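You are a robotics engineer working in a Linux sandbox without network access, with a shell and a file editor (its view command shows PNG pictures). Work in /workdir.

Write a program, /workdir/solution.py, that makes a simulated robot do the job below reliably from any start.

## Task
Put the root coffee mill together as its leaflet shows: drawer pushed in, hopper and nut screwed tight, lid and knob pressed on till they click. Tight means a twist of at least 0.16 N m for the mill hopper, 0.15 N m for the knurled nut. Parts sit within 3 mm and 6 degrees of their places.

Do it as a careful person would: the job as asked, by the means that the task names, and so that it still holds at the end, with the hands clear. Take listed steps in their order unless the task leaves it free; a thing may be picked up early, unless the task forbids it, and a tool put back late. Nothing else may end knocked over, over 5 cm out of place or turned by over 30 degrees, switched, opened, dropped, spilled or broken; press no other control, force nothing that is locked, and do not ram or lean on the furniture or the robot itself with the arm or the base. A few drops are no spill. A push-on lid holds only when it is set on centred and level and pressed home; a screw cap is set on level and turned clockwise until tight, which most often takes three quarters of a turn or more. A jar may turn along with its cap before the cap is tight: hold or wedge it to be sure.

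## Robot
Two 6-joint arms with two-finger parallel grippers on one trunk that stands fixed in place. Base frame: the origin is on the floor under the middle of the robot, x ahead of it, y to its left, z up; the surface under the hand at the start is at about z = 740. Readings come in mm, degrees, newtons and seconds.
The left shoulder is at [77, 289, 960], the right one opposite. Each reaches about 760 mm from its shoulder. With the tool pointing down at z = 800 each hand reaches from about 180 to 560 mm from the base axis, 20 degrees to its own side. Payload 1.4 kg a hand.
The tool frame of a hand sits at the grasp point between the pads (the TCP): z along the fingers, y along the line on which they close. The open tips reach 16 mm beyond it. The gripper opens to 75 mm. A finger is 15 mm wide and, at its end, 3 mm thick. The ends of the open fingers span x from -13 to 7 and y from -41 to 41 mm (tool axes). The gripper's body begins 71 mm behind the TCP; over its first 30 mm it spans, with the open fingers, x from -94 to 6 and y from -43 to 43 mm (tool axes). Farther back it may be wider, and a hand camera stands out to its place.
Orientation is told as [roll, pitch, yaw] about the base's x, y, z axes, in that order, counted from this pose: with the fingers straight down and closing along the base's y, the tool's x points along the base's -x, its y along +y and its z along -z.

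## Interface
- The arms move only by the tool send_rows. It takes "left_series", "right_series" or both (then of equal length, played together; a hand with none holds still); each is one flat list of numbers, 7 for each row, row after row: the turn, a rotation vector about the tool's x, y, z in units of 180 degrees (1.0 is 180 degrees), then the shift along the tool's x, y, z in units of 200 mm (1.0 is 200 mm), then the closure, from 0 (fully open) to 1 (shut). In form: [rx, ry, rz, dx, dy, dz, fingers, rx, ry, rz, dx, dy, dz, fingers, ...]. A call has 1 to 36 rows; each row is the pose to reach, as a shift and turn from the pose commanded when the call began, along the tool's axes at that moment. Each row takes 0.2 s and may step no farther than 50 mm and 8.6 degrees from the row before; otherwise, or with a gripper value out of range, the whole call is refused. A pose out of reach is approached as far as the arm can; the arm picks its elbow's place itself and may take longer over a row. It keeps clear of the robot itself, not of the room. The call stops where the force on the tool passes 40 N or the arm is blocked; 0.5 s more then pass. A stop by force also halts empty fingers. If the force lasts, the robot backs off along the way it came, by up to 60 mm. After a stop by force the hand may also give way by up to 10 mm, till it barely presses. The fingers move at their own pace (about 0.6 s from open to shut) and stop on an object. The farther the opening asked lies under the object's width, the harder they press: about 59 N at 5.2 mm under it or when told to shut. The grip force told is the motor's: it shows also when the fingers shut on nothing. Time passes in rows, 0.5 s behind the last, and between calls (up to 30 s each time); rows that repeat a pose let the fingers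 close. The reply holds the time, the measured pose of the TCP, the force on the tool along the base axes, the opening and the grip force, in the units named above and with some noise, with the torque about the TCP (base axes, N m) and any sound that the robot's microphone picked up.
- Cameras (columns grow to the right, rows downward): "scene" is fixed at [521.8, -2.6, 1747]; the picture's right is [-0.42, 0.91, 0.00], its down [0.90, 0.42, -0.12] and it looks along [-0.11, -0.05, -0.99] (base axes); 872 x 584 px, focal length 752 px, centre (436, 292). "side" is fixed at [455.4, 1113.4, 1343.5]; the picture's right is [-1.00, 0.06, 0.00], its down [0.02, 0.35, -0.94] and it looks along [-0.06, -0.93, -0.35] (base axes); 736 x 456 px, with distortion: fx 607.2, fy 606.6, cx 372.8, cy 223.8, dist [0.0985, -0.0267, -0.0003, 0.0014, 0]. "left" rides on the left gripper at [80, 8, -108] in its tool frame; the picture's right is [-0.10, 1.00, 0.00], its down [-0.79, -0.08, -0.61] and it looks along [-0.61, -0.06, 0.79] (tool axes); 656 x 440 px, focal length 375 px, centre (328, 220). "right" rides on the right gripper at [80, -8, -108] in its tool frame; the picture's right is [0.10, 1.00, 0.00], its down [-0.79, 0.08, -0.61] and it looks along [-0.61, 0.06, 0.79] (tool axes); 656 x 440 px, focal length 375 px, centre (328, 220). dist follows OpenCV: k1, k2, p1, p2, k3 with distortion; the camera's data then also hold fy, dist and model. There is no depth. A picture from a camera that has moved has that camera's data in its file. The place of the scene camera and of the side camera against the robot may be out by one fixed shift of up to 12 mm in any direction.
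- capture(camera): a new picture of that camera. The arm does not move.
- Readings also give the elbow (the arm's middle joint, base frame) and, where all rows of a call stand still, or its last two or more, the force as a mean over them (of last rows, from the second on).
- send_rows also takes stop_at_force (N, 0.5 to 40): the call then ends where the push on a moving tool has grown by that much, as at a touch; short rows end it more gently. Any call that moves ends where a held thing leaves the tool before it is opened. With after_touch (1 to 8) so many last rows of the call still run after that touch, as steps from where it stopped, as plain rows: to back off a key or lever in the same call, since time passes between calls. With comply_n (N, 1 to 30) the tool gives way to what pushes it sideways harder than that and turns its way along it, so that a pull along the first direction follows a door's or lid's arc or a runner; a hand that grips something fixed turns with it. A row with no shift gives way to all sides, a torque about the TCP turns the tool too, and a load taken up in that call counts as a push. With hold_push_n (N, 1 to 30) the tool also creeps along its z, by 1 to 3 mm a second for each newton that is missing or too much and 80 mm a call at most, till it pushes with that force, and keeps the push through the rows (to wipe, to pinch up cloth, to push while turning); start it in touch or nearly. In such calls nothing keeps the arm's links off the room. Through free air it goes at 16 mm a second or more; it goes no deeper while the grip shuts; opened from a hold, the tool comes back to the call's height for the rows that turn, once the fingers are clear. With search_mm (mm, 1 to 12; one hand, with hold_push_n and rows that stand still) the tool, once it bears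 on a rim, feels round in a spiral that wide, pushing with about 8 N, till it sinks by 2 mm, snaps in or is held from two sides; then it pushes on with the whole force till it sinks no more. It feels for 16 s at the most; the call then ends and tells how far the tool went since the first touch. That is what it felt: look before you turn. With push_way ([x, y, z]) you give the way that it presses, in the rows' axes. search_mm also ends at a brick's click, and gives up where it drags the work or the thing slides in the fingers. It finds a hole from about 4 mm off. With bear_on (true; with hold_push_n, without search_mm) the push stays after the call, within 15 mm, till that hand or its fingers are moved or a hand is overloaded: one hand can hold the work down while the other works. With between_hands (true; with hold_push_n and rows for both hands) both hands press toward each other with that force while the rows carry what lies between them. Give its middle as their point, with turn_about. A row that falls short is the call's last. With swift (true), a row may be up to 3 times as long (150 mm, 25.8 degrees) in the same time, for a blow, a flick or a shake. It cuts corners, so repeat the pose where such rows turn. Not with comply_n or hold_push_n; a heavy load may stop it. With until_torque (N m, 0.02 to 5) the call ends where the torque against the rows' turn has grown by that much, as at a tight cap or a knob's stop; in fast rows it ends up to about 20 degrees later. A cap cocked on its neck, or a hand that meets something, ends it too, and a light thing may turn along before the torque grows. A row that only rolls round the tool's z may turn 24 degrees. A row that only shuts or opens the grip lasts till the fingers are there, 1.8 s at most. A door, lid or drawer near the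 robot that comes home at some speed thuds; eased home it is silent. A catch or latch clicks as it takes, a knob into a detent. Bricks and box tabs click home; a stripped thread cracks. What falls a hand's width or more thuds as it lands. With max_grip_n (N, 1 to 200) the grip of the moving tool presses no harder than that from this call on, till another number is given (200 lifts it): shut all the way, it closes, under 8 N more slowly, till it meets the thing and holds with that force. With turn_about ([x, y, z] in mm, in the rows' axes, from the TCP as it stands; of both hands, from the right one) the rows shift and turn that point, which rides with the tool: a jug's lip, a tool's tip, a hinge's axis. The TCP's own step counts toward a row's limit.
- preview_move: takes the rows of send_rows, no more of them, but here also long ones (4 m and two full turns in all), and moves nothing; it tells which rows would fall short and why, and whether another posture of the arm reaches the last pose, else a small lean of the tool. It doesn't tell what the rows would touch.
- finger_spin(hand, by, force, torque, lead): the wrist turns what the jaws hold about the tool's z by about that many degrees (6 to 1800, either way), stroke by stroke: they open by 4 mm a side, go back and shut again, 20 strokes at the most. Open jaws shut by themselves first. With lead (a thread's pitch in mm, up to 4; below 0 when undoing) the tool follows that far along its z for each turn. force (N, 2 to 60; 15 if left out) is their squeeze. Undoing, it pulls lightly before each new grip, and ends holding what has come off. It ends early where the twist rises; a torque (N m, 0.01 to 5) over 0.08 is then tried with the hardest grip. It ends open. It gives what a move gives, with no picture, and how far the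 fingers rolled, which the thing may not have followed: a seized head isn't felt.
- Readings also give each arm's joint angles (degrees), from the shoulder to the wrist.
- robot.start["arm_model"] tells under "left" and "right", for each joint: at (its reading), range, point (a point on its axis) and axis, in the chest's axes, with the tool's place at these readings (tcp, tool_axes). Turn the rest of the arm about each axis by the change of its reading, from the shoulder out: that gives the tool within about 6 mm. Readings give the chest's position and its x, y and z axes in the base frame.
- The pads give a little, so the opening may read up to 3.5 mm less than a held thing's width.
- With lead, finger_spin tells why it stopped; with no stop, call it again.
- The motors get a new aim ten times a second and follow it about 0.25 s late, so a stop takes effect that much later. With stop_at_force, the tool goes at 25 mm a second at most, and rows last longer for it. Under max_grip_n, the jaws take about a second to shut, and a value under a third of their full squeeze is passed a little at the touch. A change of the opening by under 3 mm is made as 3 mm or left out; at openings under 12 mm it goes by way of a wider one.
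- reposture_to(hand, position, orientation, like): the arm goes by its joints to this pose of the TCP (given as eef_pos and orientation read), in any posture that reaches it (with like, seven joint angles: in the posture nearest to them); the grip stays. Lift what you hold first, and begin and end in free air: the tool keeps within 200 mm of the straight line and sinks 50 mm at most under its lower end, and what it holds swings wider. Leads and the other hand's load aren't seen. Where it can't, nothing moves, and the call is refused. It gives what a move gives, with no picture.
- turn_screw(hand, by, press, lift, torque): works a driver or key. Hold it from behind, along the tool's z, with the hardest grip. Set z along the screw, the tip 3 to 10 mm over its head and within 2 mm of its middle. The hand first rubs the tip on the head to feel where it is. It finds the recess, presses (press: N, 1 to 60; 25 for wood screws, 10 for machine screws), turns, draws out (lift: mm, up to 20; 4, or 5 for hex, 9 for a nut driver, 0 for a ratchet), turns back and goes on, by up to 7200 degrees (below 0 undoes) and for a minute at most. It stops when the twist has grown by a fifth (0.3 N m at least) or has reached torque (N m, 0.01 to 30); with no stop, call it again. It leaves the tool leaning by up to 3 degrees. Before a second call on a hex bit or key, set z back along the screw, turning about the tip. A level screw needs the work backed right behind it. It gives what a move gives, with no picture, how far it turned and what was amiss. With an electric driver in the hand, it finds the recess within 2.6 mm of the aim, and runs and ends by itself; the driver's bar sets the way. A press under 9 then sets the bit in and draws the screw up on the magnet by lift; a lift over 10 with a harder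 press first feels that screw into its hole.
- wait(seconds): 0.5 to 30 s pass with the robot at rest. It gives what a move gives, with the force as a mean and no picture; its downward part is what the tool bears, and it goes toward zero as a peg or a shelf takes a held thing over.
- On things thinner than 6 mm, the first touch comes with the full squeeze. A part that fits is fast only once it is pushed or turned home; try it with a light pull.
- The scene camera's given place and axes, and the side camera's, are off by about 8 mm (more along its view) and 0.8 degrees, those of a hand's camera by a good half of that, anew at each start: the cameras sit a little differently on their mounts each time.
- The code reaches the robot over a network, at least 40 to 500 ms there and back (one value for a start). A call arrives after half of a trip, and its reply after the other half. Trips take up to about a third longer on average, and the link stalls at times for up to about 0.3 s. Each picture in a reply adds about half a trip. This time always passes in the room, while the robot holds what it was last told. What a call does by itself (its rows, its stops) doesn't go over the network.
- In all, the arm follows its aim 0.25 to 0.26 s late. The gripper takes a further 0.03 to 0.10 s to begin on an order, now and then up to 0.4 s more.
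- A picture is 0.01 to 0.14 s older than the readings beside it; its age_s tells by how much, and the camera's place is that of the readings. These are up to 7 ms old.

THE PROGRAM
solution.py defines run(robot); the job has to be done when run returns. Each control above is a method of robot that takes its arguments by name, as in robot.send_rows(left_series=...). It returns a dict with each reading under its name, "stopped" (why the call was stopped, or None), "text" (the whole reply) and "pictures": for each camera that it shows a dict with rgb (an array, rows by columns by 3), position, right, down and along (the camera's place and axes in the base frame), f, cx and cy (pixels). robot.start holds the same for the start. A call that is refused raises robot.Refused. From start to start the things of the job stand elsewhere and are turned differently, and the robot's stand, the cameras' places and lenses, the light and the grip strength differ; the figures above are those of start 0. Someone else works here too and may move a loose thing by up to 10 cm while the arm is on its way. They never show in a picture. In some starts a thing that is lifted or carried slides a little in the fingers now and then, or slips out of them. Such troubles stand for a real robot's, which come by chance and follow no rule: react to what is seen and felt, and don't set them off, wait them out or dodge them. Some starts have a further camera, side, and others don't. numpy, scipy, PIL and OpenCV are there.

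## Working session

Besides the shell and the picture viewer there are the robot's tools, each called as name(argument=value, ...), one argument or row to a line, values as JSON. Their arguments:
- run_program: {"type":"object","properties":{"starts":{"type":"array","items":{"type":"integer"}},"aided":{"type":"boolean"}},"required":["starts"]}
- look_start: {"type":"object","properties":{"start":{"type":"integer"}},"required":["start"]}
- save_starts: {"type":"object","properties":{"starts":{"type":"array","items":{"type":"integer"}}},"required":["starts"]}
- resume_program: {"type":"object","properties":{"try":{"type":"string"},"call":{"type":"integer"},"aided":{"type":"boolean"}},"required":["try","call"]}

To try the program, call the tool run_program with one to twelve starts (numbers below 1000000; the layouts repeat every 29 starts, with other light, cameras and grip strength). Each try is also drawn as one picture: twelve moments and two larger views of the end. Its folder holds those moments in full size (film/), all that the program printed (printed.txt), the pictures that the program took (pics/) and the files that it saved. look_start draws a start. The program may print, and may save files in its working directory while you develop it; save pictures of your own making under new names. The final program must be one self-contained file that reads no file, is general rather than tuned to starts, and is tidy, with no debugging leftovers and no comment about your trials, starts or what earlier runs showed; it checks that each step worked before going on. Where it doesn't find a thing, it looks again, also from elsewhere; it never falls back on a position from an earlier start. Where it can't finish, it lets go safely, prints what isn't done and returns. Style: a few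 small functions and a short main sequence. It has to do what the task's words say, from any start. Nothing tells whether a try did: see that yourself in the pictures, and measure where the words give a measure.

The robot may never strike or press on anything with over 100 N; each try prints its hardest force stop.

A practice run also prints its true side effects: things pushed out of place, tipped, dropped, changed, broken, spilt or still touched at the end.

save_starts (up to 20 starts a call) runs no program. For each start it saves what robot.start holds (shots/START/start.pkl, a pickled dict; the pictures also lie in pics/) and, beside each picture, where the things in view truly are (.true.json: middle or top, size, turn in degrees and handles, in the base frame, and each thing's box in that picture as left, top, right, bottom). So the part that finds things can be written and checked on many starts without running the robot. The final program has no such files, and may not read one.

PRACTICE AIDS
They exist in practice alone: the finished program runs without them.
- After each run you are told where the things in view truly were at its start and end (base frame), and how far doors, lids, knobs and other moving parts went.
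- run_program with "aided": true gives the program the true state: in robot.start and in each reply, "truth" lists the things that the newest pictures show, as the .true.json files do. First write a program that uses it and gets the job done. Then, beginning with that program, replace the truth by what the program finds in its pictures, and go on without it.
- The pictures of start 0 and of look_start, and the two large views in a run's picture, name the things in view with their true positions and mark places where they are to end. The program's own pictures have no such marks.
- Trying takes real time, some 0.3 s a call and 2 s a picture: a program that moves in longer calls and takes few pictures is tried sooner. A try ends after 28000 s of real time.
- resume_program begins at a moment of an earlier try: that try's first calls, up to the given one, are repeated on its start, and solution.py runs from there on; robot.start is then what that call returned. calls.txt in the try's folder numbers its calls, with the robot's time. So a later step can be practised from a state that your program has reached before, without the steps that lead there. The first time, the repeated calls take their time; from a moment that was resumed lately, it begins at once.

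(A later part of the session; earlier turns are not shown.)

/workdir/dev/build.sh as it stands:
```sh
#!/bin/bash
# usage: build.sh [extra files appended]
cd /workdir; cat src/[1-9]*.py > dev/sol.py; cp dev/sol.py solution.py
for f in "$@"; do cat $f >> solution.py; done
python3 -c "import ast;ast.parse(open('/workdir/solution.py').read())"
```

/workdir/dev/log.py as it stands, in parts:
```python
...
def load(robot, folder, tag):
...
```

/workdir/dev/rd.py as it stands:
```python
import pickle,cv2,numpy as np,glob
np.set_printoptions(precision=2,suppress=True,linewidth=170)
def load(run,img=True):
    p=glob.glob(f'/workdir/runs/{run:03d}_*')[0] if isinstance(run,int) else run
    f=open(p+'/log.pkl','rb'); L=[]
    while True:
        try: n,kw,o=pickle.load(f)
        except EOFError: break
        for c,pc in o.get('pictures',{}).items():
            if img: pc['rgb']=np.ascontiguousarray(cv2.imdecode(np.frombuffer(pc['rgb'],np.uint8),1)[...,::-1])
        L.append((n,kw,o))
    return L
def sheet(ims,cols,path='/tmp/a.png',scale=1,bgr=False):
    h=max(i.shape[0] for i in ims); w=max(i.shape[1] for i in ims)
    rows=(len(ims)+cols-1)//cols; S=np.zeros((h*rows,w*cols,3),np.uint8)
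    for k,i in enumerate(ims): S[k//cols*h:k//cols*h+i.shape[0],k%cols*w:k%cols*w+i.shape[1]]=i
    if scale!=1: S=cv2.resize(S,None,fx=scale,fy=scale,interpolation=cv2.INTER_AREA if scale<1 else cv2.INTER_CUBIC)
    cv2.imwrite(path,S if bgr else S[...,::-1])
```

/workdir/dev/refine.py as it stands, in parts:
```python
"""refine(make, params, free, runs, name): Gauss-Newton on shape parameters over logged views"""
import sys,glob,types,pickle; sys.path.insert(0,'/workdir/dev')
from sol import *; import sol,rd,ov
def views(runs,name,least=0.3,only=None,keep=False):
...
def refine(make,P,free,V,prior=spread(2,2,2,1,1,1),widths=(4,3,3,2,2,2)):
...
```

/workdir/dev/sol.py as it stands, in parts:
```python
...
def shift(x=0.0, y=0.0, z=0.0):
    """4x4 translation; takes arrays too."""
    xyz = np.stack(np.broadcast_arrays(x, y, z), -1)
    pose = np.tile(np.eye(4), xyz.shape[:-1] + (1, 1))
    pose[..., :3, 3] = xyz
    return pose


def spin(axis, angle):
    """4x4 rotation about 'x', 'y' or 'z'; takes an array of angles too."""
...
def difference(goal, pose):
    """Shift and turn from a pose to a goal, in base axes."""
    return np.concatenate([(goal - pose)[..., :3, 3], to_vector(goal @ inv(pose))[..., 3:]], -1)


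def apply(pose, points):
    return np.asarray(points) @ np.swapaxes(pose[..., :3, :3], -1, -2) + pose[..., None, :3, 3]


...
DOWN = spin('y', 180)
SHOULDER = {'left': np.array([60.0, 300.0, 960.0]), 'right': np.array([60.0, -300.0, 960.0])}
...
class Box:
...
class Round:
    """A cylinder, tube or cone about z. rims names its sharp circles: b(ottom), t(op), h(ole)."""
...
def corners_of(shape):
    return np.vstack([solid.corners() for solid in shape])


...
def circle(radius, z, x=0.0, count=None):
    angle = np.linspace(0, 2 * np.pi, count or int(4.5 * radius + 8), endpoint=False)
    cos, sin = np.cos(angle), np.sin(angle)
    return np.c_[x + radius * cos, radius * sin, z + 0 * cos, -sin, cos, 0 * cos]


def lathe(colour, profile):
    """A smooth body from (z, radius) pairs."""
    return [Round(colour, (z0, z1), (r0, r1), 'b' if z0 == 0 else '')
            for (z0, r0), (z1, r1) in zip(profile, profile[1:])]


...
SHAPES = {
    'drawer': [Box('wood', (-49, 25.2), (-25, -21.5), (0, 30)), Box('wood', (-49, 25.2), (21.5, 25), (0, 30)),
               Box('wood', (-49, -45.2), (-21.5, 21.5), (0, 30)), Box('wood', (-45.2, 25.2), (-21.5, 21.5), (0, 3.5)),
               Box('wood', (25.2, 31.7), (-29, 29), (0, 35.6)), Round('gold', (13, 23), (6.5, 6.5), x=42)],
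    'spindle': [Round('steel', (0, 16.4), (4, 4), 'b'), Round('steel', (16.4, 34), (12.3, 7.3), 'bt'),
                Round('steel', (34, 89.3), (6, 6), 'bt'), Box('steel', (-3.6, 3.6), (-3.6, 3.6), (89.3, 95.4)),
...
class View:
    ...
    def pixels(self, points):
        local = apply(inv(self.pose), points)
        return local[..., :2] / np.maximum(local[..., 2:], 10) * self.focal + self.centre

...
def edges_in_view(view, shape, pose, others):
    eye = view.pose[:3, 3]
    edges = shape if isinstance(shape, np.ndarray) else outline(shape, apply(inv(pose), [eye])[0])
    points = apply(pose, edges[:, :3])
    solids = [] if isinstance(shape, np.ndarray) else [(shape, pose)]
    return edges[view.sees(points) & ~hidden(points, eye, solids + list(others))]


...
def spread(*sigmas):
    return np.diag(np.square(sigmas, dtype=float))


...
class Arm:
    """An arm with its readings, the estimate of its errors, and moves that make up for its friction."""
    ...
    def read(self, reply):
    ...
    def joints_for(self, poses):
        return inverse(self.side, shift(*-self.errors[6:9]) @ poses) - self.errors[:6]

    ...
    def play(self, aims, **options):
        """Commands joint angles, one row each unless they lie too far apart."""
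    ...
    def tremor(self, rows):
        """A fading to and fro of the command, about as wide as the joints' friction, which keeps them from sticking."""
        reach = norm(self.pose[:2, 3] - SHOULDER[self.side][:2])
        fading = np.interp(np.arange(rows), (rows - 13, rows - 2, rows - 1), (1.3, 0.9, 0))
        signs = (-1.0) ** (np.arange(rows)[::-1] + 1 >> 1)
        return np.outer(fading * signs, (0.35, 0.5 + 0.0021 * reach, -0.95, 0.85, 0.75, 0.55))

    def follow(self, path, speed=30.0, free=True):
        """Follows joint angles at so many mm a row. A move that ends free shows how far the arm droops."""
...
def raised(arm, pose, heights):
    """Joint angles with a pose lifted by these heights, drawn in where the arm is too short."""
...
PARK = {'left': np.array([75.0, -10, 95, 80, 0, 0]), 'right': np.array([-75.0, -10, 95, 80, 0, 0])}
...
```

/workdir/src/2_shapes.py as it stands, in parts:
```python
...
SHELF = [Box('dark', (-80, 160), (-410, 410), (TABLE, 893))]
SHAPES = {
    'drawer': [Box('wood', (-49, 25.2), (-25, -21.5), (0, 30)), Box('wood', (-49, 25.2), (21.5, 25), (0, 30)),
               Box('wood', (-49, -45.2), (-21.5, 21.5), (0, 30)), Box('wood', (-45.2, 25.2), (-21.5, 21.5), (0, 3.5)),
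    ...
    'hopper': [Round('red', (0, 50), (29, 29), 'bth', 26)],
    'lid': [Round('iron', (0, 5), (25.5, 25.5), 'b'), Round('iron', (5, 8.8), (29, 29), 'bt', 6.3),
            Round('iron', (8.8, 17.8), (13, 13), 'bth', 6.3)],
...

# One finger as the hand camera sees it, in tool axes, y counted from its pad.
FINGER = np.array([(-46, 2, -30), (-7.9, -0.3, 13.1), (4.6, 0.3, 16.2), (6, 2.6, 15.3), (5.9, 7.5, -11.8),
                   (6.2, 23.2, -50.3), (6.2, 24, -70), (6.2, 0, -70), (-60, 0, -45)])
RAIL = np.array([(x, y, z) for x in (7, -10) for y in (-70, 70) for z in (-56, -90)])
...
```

```bash
cd /workdir; cat > /tmp/e3.py <<'E'
TRACE=[]
def run(robot):
    arms=[Arm(robot,s) for s in SHOULDER]; rng=np.random.default_rng(1)
    for arm in arms:
        arm.follow([raised(arm, arm.pose, [1070 - arm.pose[2, 3]])[0], PARK[arm.side]], speed=40)
    arm=arms[1]; T=shift(*SHOULDER[arm.side][:2],950)@spin('z',15)@shift(450)@spin('y',-15)@DOWN
    q=arm.joints_for(T); arm.follow([q],speed=40); arm.follow([q]); F=np.array([.35,1.33,-1.05,1,.8,.68]); droop=arm.droop
    def tr(a,b,n,half=2,sg=1):
        fading=np.interp(np.arange(n),(0,n-2,n-1),(a,b,0)); s=(-1.0)**((np.arange(n)[::-1]+half-1)//half); return np.outer(fading*s,F*sg)
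    V={'cur':arm.tremor(13),'1.5-.9':tr(1.5,.9,13),'1.8-.9':tr(1.8,.9,13),'1.6-.6x17':tr(1.6,.6,17),'slow1.3-.8x19':tr(1.3,.8,19,3),'fast2.6-1x13':tr(2.6,1,13,1),'1.5-.9 same':tr(1.5,.9,13,2,np.array([1,1,-1,1,1,1])),'1.5-.9 j4':tr(1.5,.9,13,2,np.array([1,1,1,-1,1,1]))}
    R={k:[] for k in V}
    for i in range(16):
        for k,t in V.items():
            G=shift(*rng.normal(size=3)*(2,2,4))@T; g=arm.joints_for(G); q0=arm.q
            aims=np.vstack([np.linspace(arm.command,g+droop,3)[1:],np.tile(g+droop,(len(t),1))+t]); arm.play(aims)
            R[k].append(np.r_[arm.q-g,g-q0,spin('z',-15)[:3,:3]@difference(arm.pose,G)[:3]])
    _pk.dump(R,open('R.pkl','wb'))
E
dev/build.sh /tmp/e3.py dev/log.py; cat > /tmp/t3.py <<'E'
import sys; sys.path.insert(0,'/workdir/dev')
from sol import *; import refine,ov,glob,rd
name=sys.argv[1]
V=refine.views(['02[01]','01[4-9]'],name,0.25,keep=True); print(len(V)); ims=[]
for v,pose,others,f in V:
    P=v.pixels(apply(pose,corners_of(SHAPES[name]))); c=(P.min(0)+P.max(0))/2; size=max(np.ptp(P,axis=0).max()+16,40); z=320/size
    if size<55: continue
    M=np.array([[z,0,160-z*c[0]],[0,z,160-z*c[1]]]); im=cv2.warpAffine(np.clip(v.rgb*1.5,0,255).astype(np.uint8),M,(320,320),flags=cv2.INTER_CUBIC)
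    for u in v.pixels(apply(pose,edges_in_view(v,SHAPES[name],pose,others)[:,:3]))*z+M[:,2]: cv2.circle(im,tuple(np.round(u).astype(int)),1,(255,0,255),-1)
    cv2.putText(im,f"{f['run'][-9:]} {f['n']} {f['support']:.2f}",(3,14),0,0.45,(255,255,0),1); ims.append(im)
print(len(ims)); rd.sheet(ims[::max(1,len(ims)//12)][:12],4)
E
OMP_NUM_THREADS=1 python3 /tmp/t3.py crank
```

```text
32
32
```

run_program(
  starts=[3,29],
)

```text
start 3: the program ran to its end; ended at 534 s after 132 calls; force stops 0; side effects: none; picture: runs/024_start3/film.png
truly, at the start (base frame, mm): mill drawer middle [576.0, 80.0, 758.0], turned -179.0 degrees; burr spindle middle [497.0, -313.0, 794.0], turned -143.0 degrees; ring burr middle [437.0, -264.0, 748.0], turned 63.0 degrees; spacer ring middle [313.0, -37.0, 744.0], turned 108.0 degrees; mill crank middle [290.0, -202.0, 753.0], turned -73.0 degrees; mill hopper middle [666.0, -25.0, 765.0], turned 133.0 degrees; hopper lid middle [323.0, -309.0, 749.0], turned -169.0 degrees; knurled nut middle [407.0, -61.0, 748.0], turned 39.0 degrees; crank knob middle [482.0, 12.0, 754.0], turned -104.0 degrees; roof peg middle [216.0, -416.0, 760.0], turned -135.0 degrees; peg block middle [199.0, -433.0, 751.0], turned -135.0 degrees; roof peg middle [182.0, -450.0, 760.0], turned -135.0 degrees; spindle block middle [497.0, -313.0, 748.0], turned -143.0 degrees; leaf drying tray middle [100.0, -341.0, 751.0], turned -135.0 degrees; vent cowl middle [242.0, -511.0, 755.0], turned -135.0 degrees; root drying tray middle [118.0, -542.0, 751.0], turned -135.0 degrees
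truly, at the end (base frame, mm): mill drawer middle [576.0, 80.0, 758.0], turned -179.0 degrees; burr spindle middle [497.0, -313.0, 794.0], turned -143.0 degrees; ring burr middle [437.0, -264.0, 748.0], turned 63.0 degrees; spacer ring middle [313.0, -37.0, 744.0], turned 108.0 degrees; mill crank middle [290.0, -202.0, 753.0], turned -73.0 degrees; mill hopper middle [666.0, -25.0, 765.0], turned 133.0 degrees; hopper lid middle [323.0, -309.0, 749.0], turned -169.0 degrees; knurled nut middle [407.0, -61.0, 748.0], turned 39.0 degrees; crank knob middle [482.0, 12.0, 754.0], turned -104.0 degrees; spindle block middle [497.0, -313.0, 748.0], turned -143.0 degrees; coffee mill leaflet middle [660.0, -393.0, 873.0], turned -132.0 degrees; roof peg middle [216.0, -416.0, 760.0], turned -135.0 degrees; peg block middle [199.0, -433.0, 751.0], turned -135.0 degrees; roof peg middle [182.0, -450.0, 760.0], turned -135.0 degrees

start 29: the program ran to its end; ended at 546 s after 132 calls; force stops 0; side effects: none; picture: runs/024_start29/film.png
truly, at the start (base frame, mm): mill drawer middle [452.0, 117.0, 758.0], turned -143.0 degrees; burr spindle middle [376.0, -180.0, 794.0], turned -166.0 degrees; ring burr middle [597.0, -118.0, 748.0], turned 80.0 degrees; spacer ring middle [425.0, 39.0, 744.0], turned -42.0 degrees; mill crank middle [332.0, 39.0, 753.0], turned 14.0 degrees; mill hopper middle [651.0, -40.0, 765.0], turned -172.0 degrees; hopper lid middle [403.0, -62.0, 749.0], turned -170.0 degrees; knurled nut middle [280.0, -126.0, 748.0], turned 88.0 degrees; crank knob middle [581.0, 102.0, 754.0], turned -159.0 degrees; spindle block middle [376.0, -180.0, 748.0], turned -166.0 degrees; roof peg middle [181.0, -380.0, 760.0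], turned -135.0 degrees; leaf drying tray middle [65.0, -305.0, 751.0], turned -135.0 degrees; peg block middle [164.0, -397.0, 751.0], turned -135.0 degrees; roof peg middle [147.0, -414.0, 760.0], turned -135.0 degrees; coffee mill leaflet middle [665.0, -279.0, 873.0], turned -131.0 degrees; root coffee carton middle [627.0, 278.0, 750.0], turned -38.0 degrees
truly, at the end (base frame, mm): mill drawer middle [452.0, 117.0, 758.0], turned -143.0 degrees; burr spindle middle [376.0, -180.0, 794.0], turned -166.0 degrees; ring burr middle [597.0, -118.0, 748.0], turned 80.0 degrees; spacer ring middle [425.0, 39.0, 744.0], turned -42.0 degrees; mill crank middle [332.0, 39.0, 753.0], turned 14.0 degrees; mill hopper middle [651.0, -40.0, 765.0], turned -172.0 degrees; hopper lid middle [403.0, -62.0, 749.0], turned -170.0 degrees; knurled nut middle [280.0, -126.0, 748.0], turned 88.0 degrees; crank knob middle [581.0, 102.0, 754.0], turned -159.0 degrees; coffee mill leaflet middle [665.0, -279.0, 873.0], turned -131.0 degrees; spindle block middle [376.0, -180.0, 748.0], turned -166.0 degrees; roof peg middle [181.0, -380.0, 760.0], turned -135.0 degrees; peg block middle [164.0, -397.0, 751.0], turned -135.0 degrees
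```

```bash
cd /workdir; cat > /tmp/t4.py <<'E'
import pickle,glob,numpy as np,sys
np.set_printoptions(precision=2,suppress=True,linewidth=170)
Rs=[pickle.load(open(p,'rb')) for p in glob.glob(f'runs/{sys.argv[1]}*/R.pkl')]
for k in Rs[0]:
    A=np.vstack([np.array(R[k])-np.mean(R[k],0) for R in Rs]); sl=(A[:,:6]*A[:,6:12]).sum(0)/(A[:,6:12]**2).sum(0)
    print(f'{k:14s}',A[:,:6].std(0),'slope',sl,'xyz',A[:,12:].std(0),'mean',np.mean([np.mean(R[k],0)[12:] for R in Rs],0))
E
python3 /tmp/t4.py 024
```

```text
cur            [0.06 0.19 0.21 0.13 0.05 0.08] slope [-0.12  0.07  0.   -0.01 -0.23 -0.07] xyz [0.53 0.45 1.44] mean [ 0.07 -0.14 -0.7 ]
1.5-.9         [0.06 0.16 0.31 0.2  0.07 0.1 ] slope [-0.02 -0.02 -0.02 -0.01  0.06  0.05] xyz [0.55 0.46 1.77] mean [ 0.27 -0.09 -0.93]
1.8-.9         [0.06 0.17 0.29 0.16 0.08 0.11] slope [-0.06 -0.09 -0.02 -0.    0.01  0.01] xyz [0.69 0.49 1.53] mean [ 0.06 -0.14 -1.24]
1.6-.6x17      [0.05 0.14 0.28 0.17 0.06 0.1 ] slope [-0.   -0.02  0.01  0.    0.1   0.01] xyz [0.59 0.35 1.32] mean [-0.05 -0.11 -0.52]
slow1.3-.8x19  [0.06 0.12 0.29 0.19 0.06 0.08] slope [-0.1   0.04 -0.01 -0.02  0.09 -0.03] xyz [0.59 0.46 1.59] mean [ 0.18 -0.12 -0.79]
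fast2.6-1x13   [0.05 0.2  0.29 0.18 0.06 0.07] slope [-0.13 -0.05  0.01  0.04 -0.19 -0.1 ] xyz [0.62 0.35 1.88] mean [-0.23 -0.23  0.1 ]
1.5-.9 same    [0.07 0.2  0.34 0.18 0.07 0.11] slope [-0.11 -0.04 -0.   -0.01 -0.06 -0.02] xyz [1.   0.52 1.57] mean [ 1.38 -0.02  0.66]
1.5-.9 j4      [0.07 0.14 0.29 0.16 0.07 0.11] slope [-0.12 -0.04 -0.   -0.    0.17  0.14] xyz [0.73 0.52 1.43] mean [-1.1  -0.04 -1.2 ]
```

View /tmp/a.png

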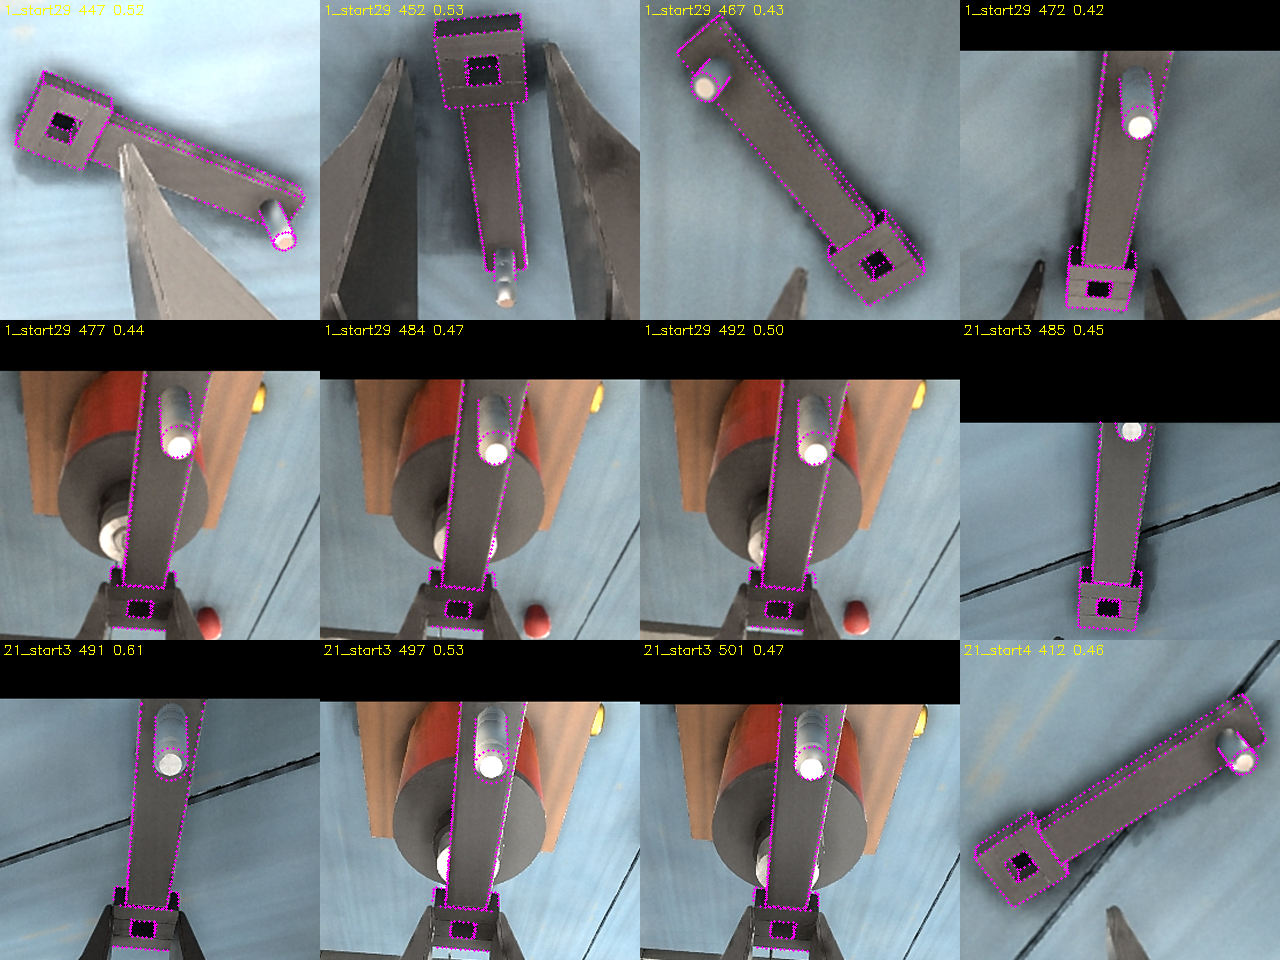

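```bash
cd /workdir; cat > /tmp/t5.py <<'E'
import sys; sys.path.insert(0,'/workdir/dev')
from sol import *; import refine,ov,glob,rd
name=sys.argv[1]
def crank(P,f):
    h,w,t=P['h'],P['w'],P['t']
    return [Box('iron',(-w,-h),(-w,w),(0,t)),Box('iron',(h,w),(-w,w),(0,t)),Box('iron',(-h,h),(-w,-h),(0,t)),Box('iron',(-h,h),(h,w),(0,t)),
      Box('iron',(w,P['end']),(-P['aw'],P['aw']),(P['a0'],P['a1'])),Round('steel',(P['a1'],P['p1']),(P['r'],P['r']),'b',x=P['x']),Round('steel',(P['p1'],P['p2']),(P['r'],P['r2']),'t',x=P['x'])]
def nut(P,f): return [Round('gold',(0,P['z1']),(P['r'],P['r']),'bt')]+[Round('gold',(P['z1'],P['z2']),(P['r1'],P['r2']),'b'),Round('gold',(P['z2'],P['z3']),(P['r2'],P['r3'])),Round('gold',(P['z3'],P['z4']),(P['r3'],P['r4']))]
def lid(P,f): return [Round('iron',(0,P['z1']),(P['r0'],P['r0']),'b'),Round('iron',(P['z1'],P['z2']),(P['r1'],P['r1']),'bt',6.3),Round('iron',(P['z2'],P['z3']),(P['r2'],P['r2']),'bth',P['h'])]
def ring(P,f): return [Round('steel',(0,P['z']),(P['r'],P['r']),'bth',P['h'])]
def knob(P,f): return lathe('red',[(0,P['r0']),(9,P['r1']),(17,P['r2']),(22,P['r3']),(26,P['r4']),(P['z'],P['r5'])])
M={'crank':(crank,dict(h=3.9,w=10,t=7.8,end=74,aw=6.1,a0=1,a1=7,p1=23,p2=25.5,r=3,r2=2,x=65.5),['w']),
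   'nut':(nut,dict(r=12.4,z1=10.8,r1=8.3,z2=13,r2=7.2,z3=15.5,r3=4.8,z4=17,r4=1.5),['z2','z3']),
   'lid':(lid,dict(z1=5,r0=25.5,z2=8.8,r1=29,z3=17.8,r2=13,h=6.3),['r1']),'spacer':(ring,dict(z=9,r=11.1,h=7),[]),'burr':(ring,dict(z=16,r=18.9,h=14.9),[]),'hopper':(ring,dict(z=50,r=29,h=26),[]),
   'knob':(knob,dict(r0=8.6,r1=11.4,r2=12.3,r3=12,r4=9,z=29,r5=3),['z'])}
make,P,fixed=M[name]
V=refine.views(['02[01]','01[4-9]'],name,0.3,keep=True); print(len(V))
P=refine.refine(make,P,[k for k in P if k not in fixed],V,prior=spread(.7,.7,.7,1,1,1)); ims=[]
for v,pose,others,f in V:
    sh=make(P,f); Q=v.pixels(apply(pose,corners_of(sh))); c=(Q.min(0)+Q.max(0))/2; size=max(np.ptp(Q,axis=0).max()+16,40); z=320/size
    A=np.array([[z,0,160-z*c[0]],[0,z,160-z*c[1]]]); im=cv2.warpAffine(np.clip(v.rgb*1.4,0,255).astype(np.uint8),A,(320,320),flags=cv2.INTER_CUBIC)
    for u in v.pixels(apply(pose,edges_in_view(v,sh,pose,others)[:,:3]))*z+A[:,2]: cv2.circle(im,tuple(np.round(u).astype(int)),1,(255,0,255),-1)
    cv2.putText(im,f"{f['run'][-9:]} {f['n']} {f['support']:.2f}",(3,14),0,0.45,(255,255,0),1); ims.append(im)
rd.sheet([ims[i] for i in np.linspace(0,len(ims)-1,5).astype(int)],5,path=f'/tmp/m_{name}.png')
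E
export OMP_NUM_THREADS=1; (for n in crank nut lid; do echo $n $(python3 /tmp/t5.py $n); done) & (for n in spacer knob; do echo $n $(python3 /tmp/t5.py $n); done); wait; python3 -c "
import cv2,numpy as np
cv2.imwrite('/tmp/a.png',cv2.resize(np.vstack([cv2.imread(f'/tmp/m_{n}.png') for n in ('nut','lid','spacer','knob')]),None,fx=.85,fy=.85,interpolation=cv2.INTER_AREA))"
```

```text
spacer 27 27 views support 0.690 z=8.97(0.05) r=11.08(0.02) h=7.11(0.02)
knob 17 17 views support 0.638 r0=8.61(0.05) r1=11.20(0.05) r2=12.28(0.10) r3=11.89(0.11) r4=9.67(0.14) r5=3.03(0.35)
crank 32 32 views support 0.530 h=3.84(0.02) t=7.71(0.07) end=74.03(0.12) aw=6.19(0.01) a0=0.75(0.24) a1=6.81(0.08) p1=21.98(0.48) p2=25.54(0.16) r=3.00(0.02) r2=2.00(0.01) x=65.55(0.07)
nut 75 75 views support 0.625 r=12.38(0.01) z1=10.84(0.02) r1=8.92(0.01) r2=7.82(0.06) r3=5.83(0.08) z4=17.00(1.41) r4=1.50(1.41)
lid 59 59 views support 0.668 z1=4.62(0.10) r0=25.69(0.08) z2=8.65(0.10) z3=17.72(0.09) r2=13.03(0.01) h=6.32(0.01)
```

View /tmp/a.png

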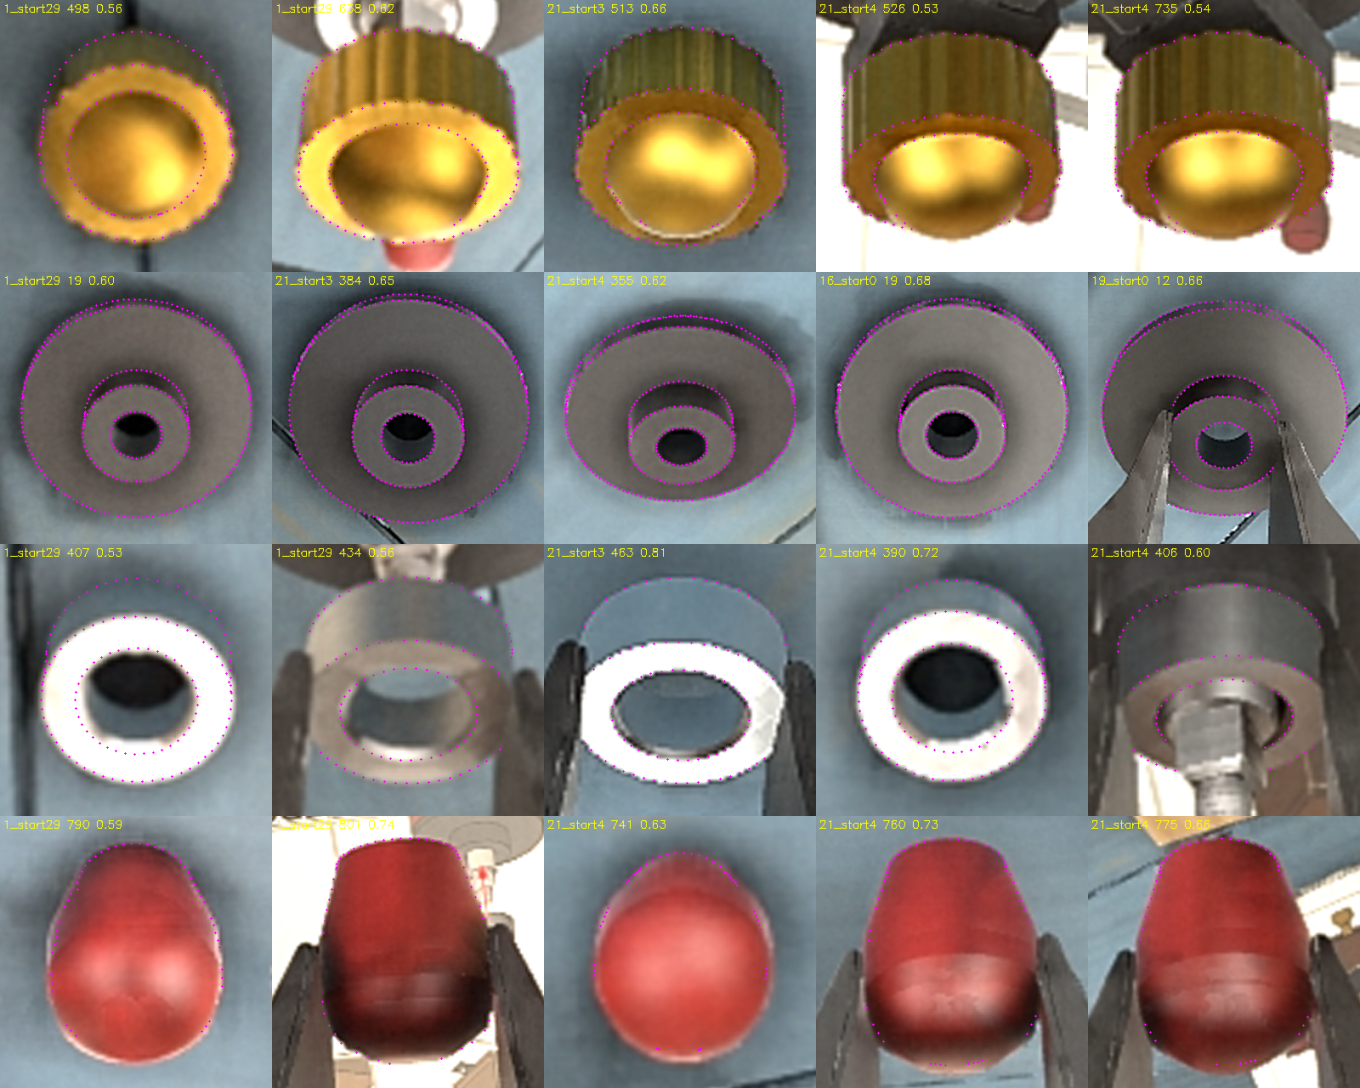

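```bash
cd /workdir; python3 - <<'E'
import re
p='src/2_shapes.py'; s=open(p).read()
a=s.index("    'lid': [Round"); b=s.index("}\n\n# One finger")
s=s[:a]+"""    'lid': [Round('iron', (0, 4.7), (25.6, 25.6), 'b'), Round('iron', (4.7, 8.7), (29, 29), 'bt', 6.3),
            Round('iron', (8.7, 17.7), (13, 13), 'bth', 6.3)],
    'spacer': [Round('steel', (0, 9), (11.1, 11.1), 'bth', 7.1)],
    'crank': [Box('iron', (-10, -3.85), (-10, 10), (0, 7.8)), Box('iron', (3.85, 10), (-10, 10), (0, 7.8)),
              Box('iron', (-3.85, 3.85), (-10, -3.85), (0, 7.8)), Box('iron', (-3.85, 3.85), (3.85, 10), (0, 7.8)),
              Box('iron', (10, 74), (-6.2, 6.2), (0.9, 6.9)), Round('steel', (6.9, 22), (3, 3), 'b', x=PIN),
              Round('steel', (22, 25.5), (3, 2), 't', x=PIN)],
    'nut': [Round('gold', (0, 10.8), (12.4, 12.4), 'bt'), Round('gold', (10.8, 13), (8.9, 7.8), 'b'),
            *lathe('gold', [(13, 7.8), (15.5, 5.6), (17, 1.5)])],
    'knob': lathe('red', [(0, 8.6), (9, 11.2), (17, 12.3), (22, 11.9), (26, 9.5), (29, 3)]),
"""+s[b:]
s=s.replace("SHAPES = {\n","PIN = 65.5    # from the spindle to the crank's pin\nSHAPES = {\n")
open(p,'w').write(s)
E
dev/build.sh; grep -B12 -A6 "left the tool" runs/021_start3/dbg.txt | cut -c1-150; python3 - <<'E'
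import sys; sys.path.insert(0,'/workdir/dev')
import rd,glob,numpy as np
for p in sorted(glob.glob('/workdir/runs/0[012]*')):
    try: L=rd.load(p,False)
    except Exception as e: continue
    for i,(n,kw,o) in enumerate(L):
        if n=='send_rows' and o.get('stopped') and 'left the tool' in o['stopped']:
            side='left' if 'left_series' in kw else 'right'
            print(p[-11:],i,o['stopped'][:30])
            for j in range(max(1,i-8),i+1):
                nn,k,oo=L[j]
                if nn=='send_rows': print('    ',j,oo['t'],len(list(k.values())[0])//7,oo[side+'_eef_pos'],oo[side+'_finger_gap'],oo.get('heard'))
E
grep -h "SLID" runs/02[01]*/dbg.txt | cut -c1-100
```

```text
[523]   fit nut s=0.53 n=79 d=[-0.3 -0.2  0.1 -0.1  0.2  0. ]
[524]   follow r 0 miss [-0.   0.7 -2.3] 
[525]   follow r 0 miss [ 0.   0.6 -3.2] 
[526]   follow r 0 miss [-0.3 -1.4 -3. ] 
[527]   follow r 0 miss [-0.1  1.1  2.6] 
[528]   fit mill s=0.52 n=747 d=[-0.2  1.5  0.1  0.  -0.1  0.1]
[528]   fit nut s=0.50 n=79 d=[-0.2 -0.  -0.1 -0.3  0.2 -0. ]
[529]   follow r 1 miss [ 0.  -0.2  3.9] 
[530]   follow r 0 miss [-0.3  0.2 -4.8] 
[530] TROUBLE the right hand is held up
[531]   follow r 12 miss [ 1.2 -0.2 -5.3] 
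[531] t=1335 put_down
[532] send_rows {} {'stopped': 'stopped in row 8 (right hand): the held thing left the tool; the commanded pose is now the measured one', 'heard': 'po
021_start29 45 stopped in row 7 (left hand): 
     37 132.7 8 [446.0, 127.0, 811.3] 75.0 None
     39 135.1 2 [445.9, 127.2, 811.3] 72.0 None
     40 140.3 22 [426.3, 146.2, 792.7] 72.0 None
     42 145.3 17 [433.4, 142.7, 764.6] 72.0 None
     44 148.0 2 [433.2, 142.4, 764.5] 57.0 None
     45 150.0 17 [435.6, 143.8, 789.3] 0.0 None
/021_start3 532 stopped in row 8 (right hand):
     524 1312.4 14 [529.5, -143.8, 934.5] 23.4 None
     525 1315.8 14 [529.6, -143.9, 933.6] 23.4 None
     526 1319.2 14 [529.8, -145.9, 933.8] 23.4 None
     527 1322.7 14 [529.4, -143.4, 939.4] 23.4 None
     529 1327.2 14 [529.3, -143.5, 941.1] 23.4 None
     530 1330.7 14 [528.7, -143.2, 932.3] 23.4 None
     531 1334.7 17 [530.7, -142.8, 957.2] 23.4 None
     532 1337.5 28 [479.1, -316.8, 970.9] 0.0 pop, thud
[65]   SLID 0.38 0.64 [  0.2  -0.6 -18.2   0.5  -1.1  -0. ]
[479]   SLID 0.42 0.52 [-1.9 -2.7  2.6 -0.1  2.1  0.1]
[801]   SLID 0.68 0.74 [-0.9  0.3  0.8 -1.8 -0.8  0. ]
[816]   SLID 0.65 0.71 [ 0.5 -0.8 -0.1 -1.9 -1.2  0. ]
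[434]   SLID 0.48 0.55 [-0.1 -0.  -1.5 -2.2 -0.5 -1. ]
```

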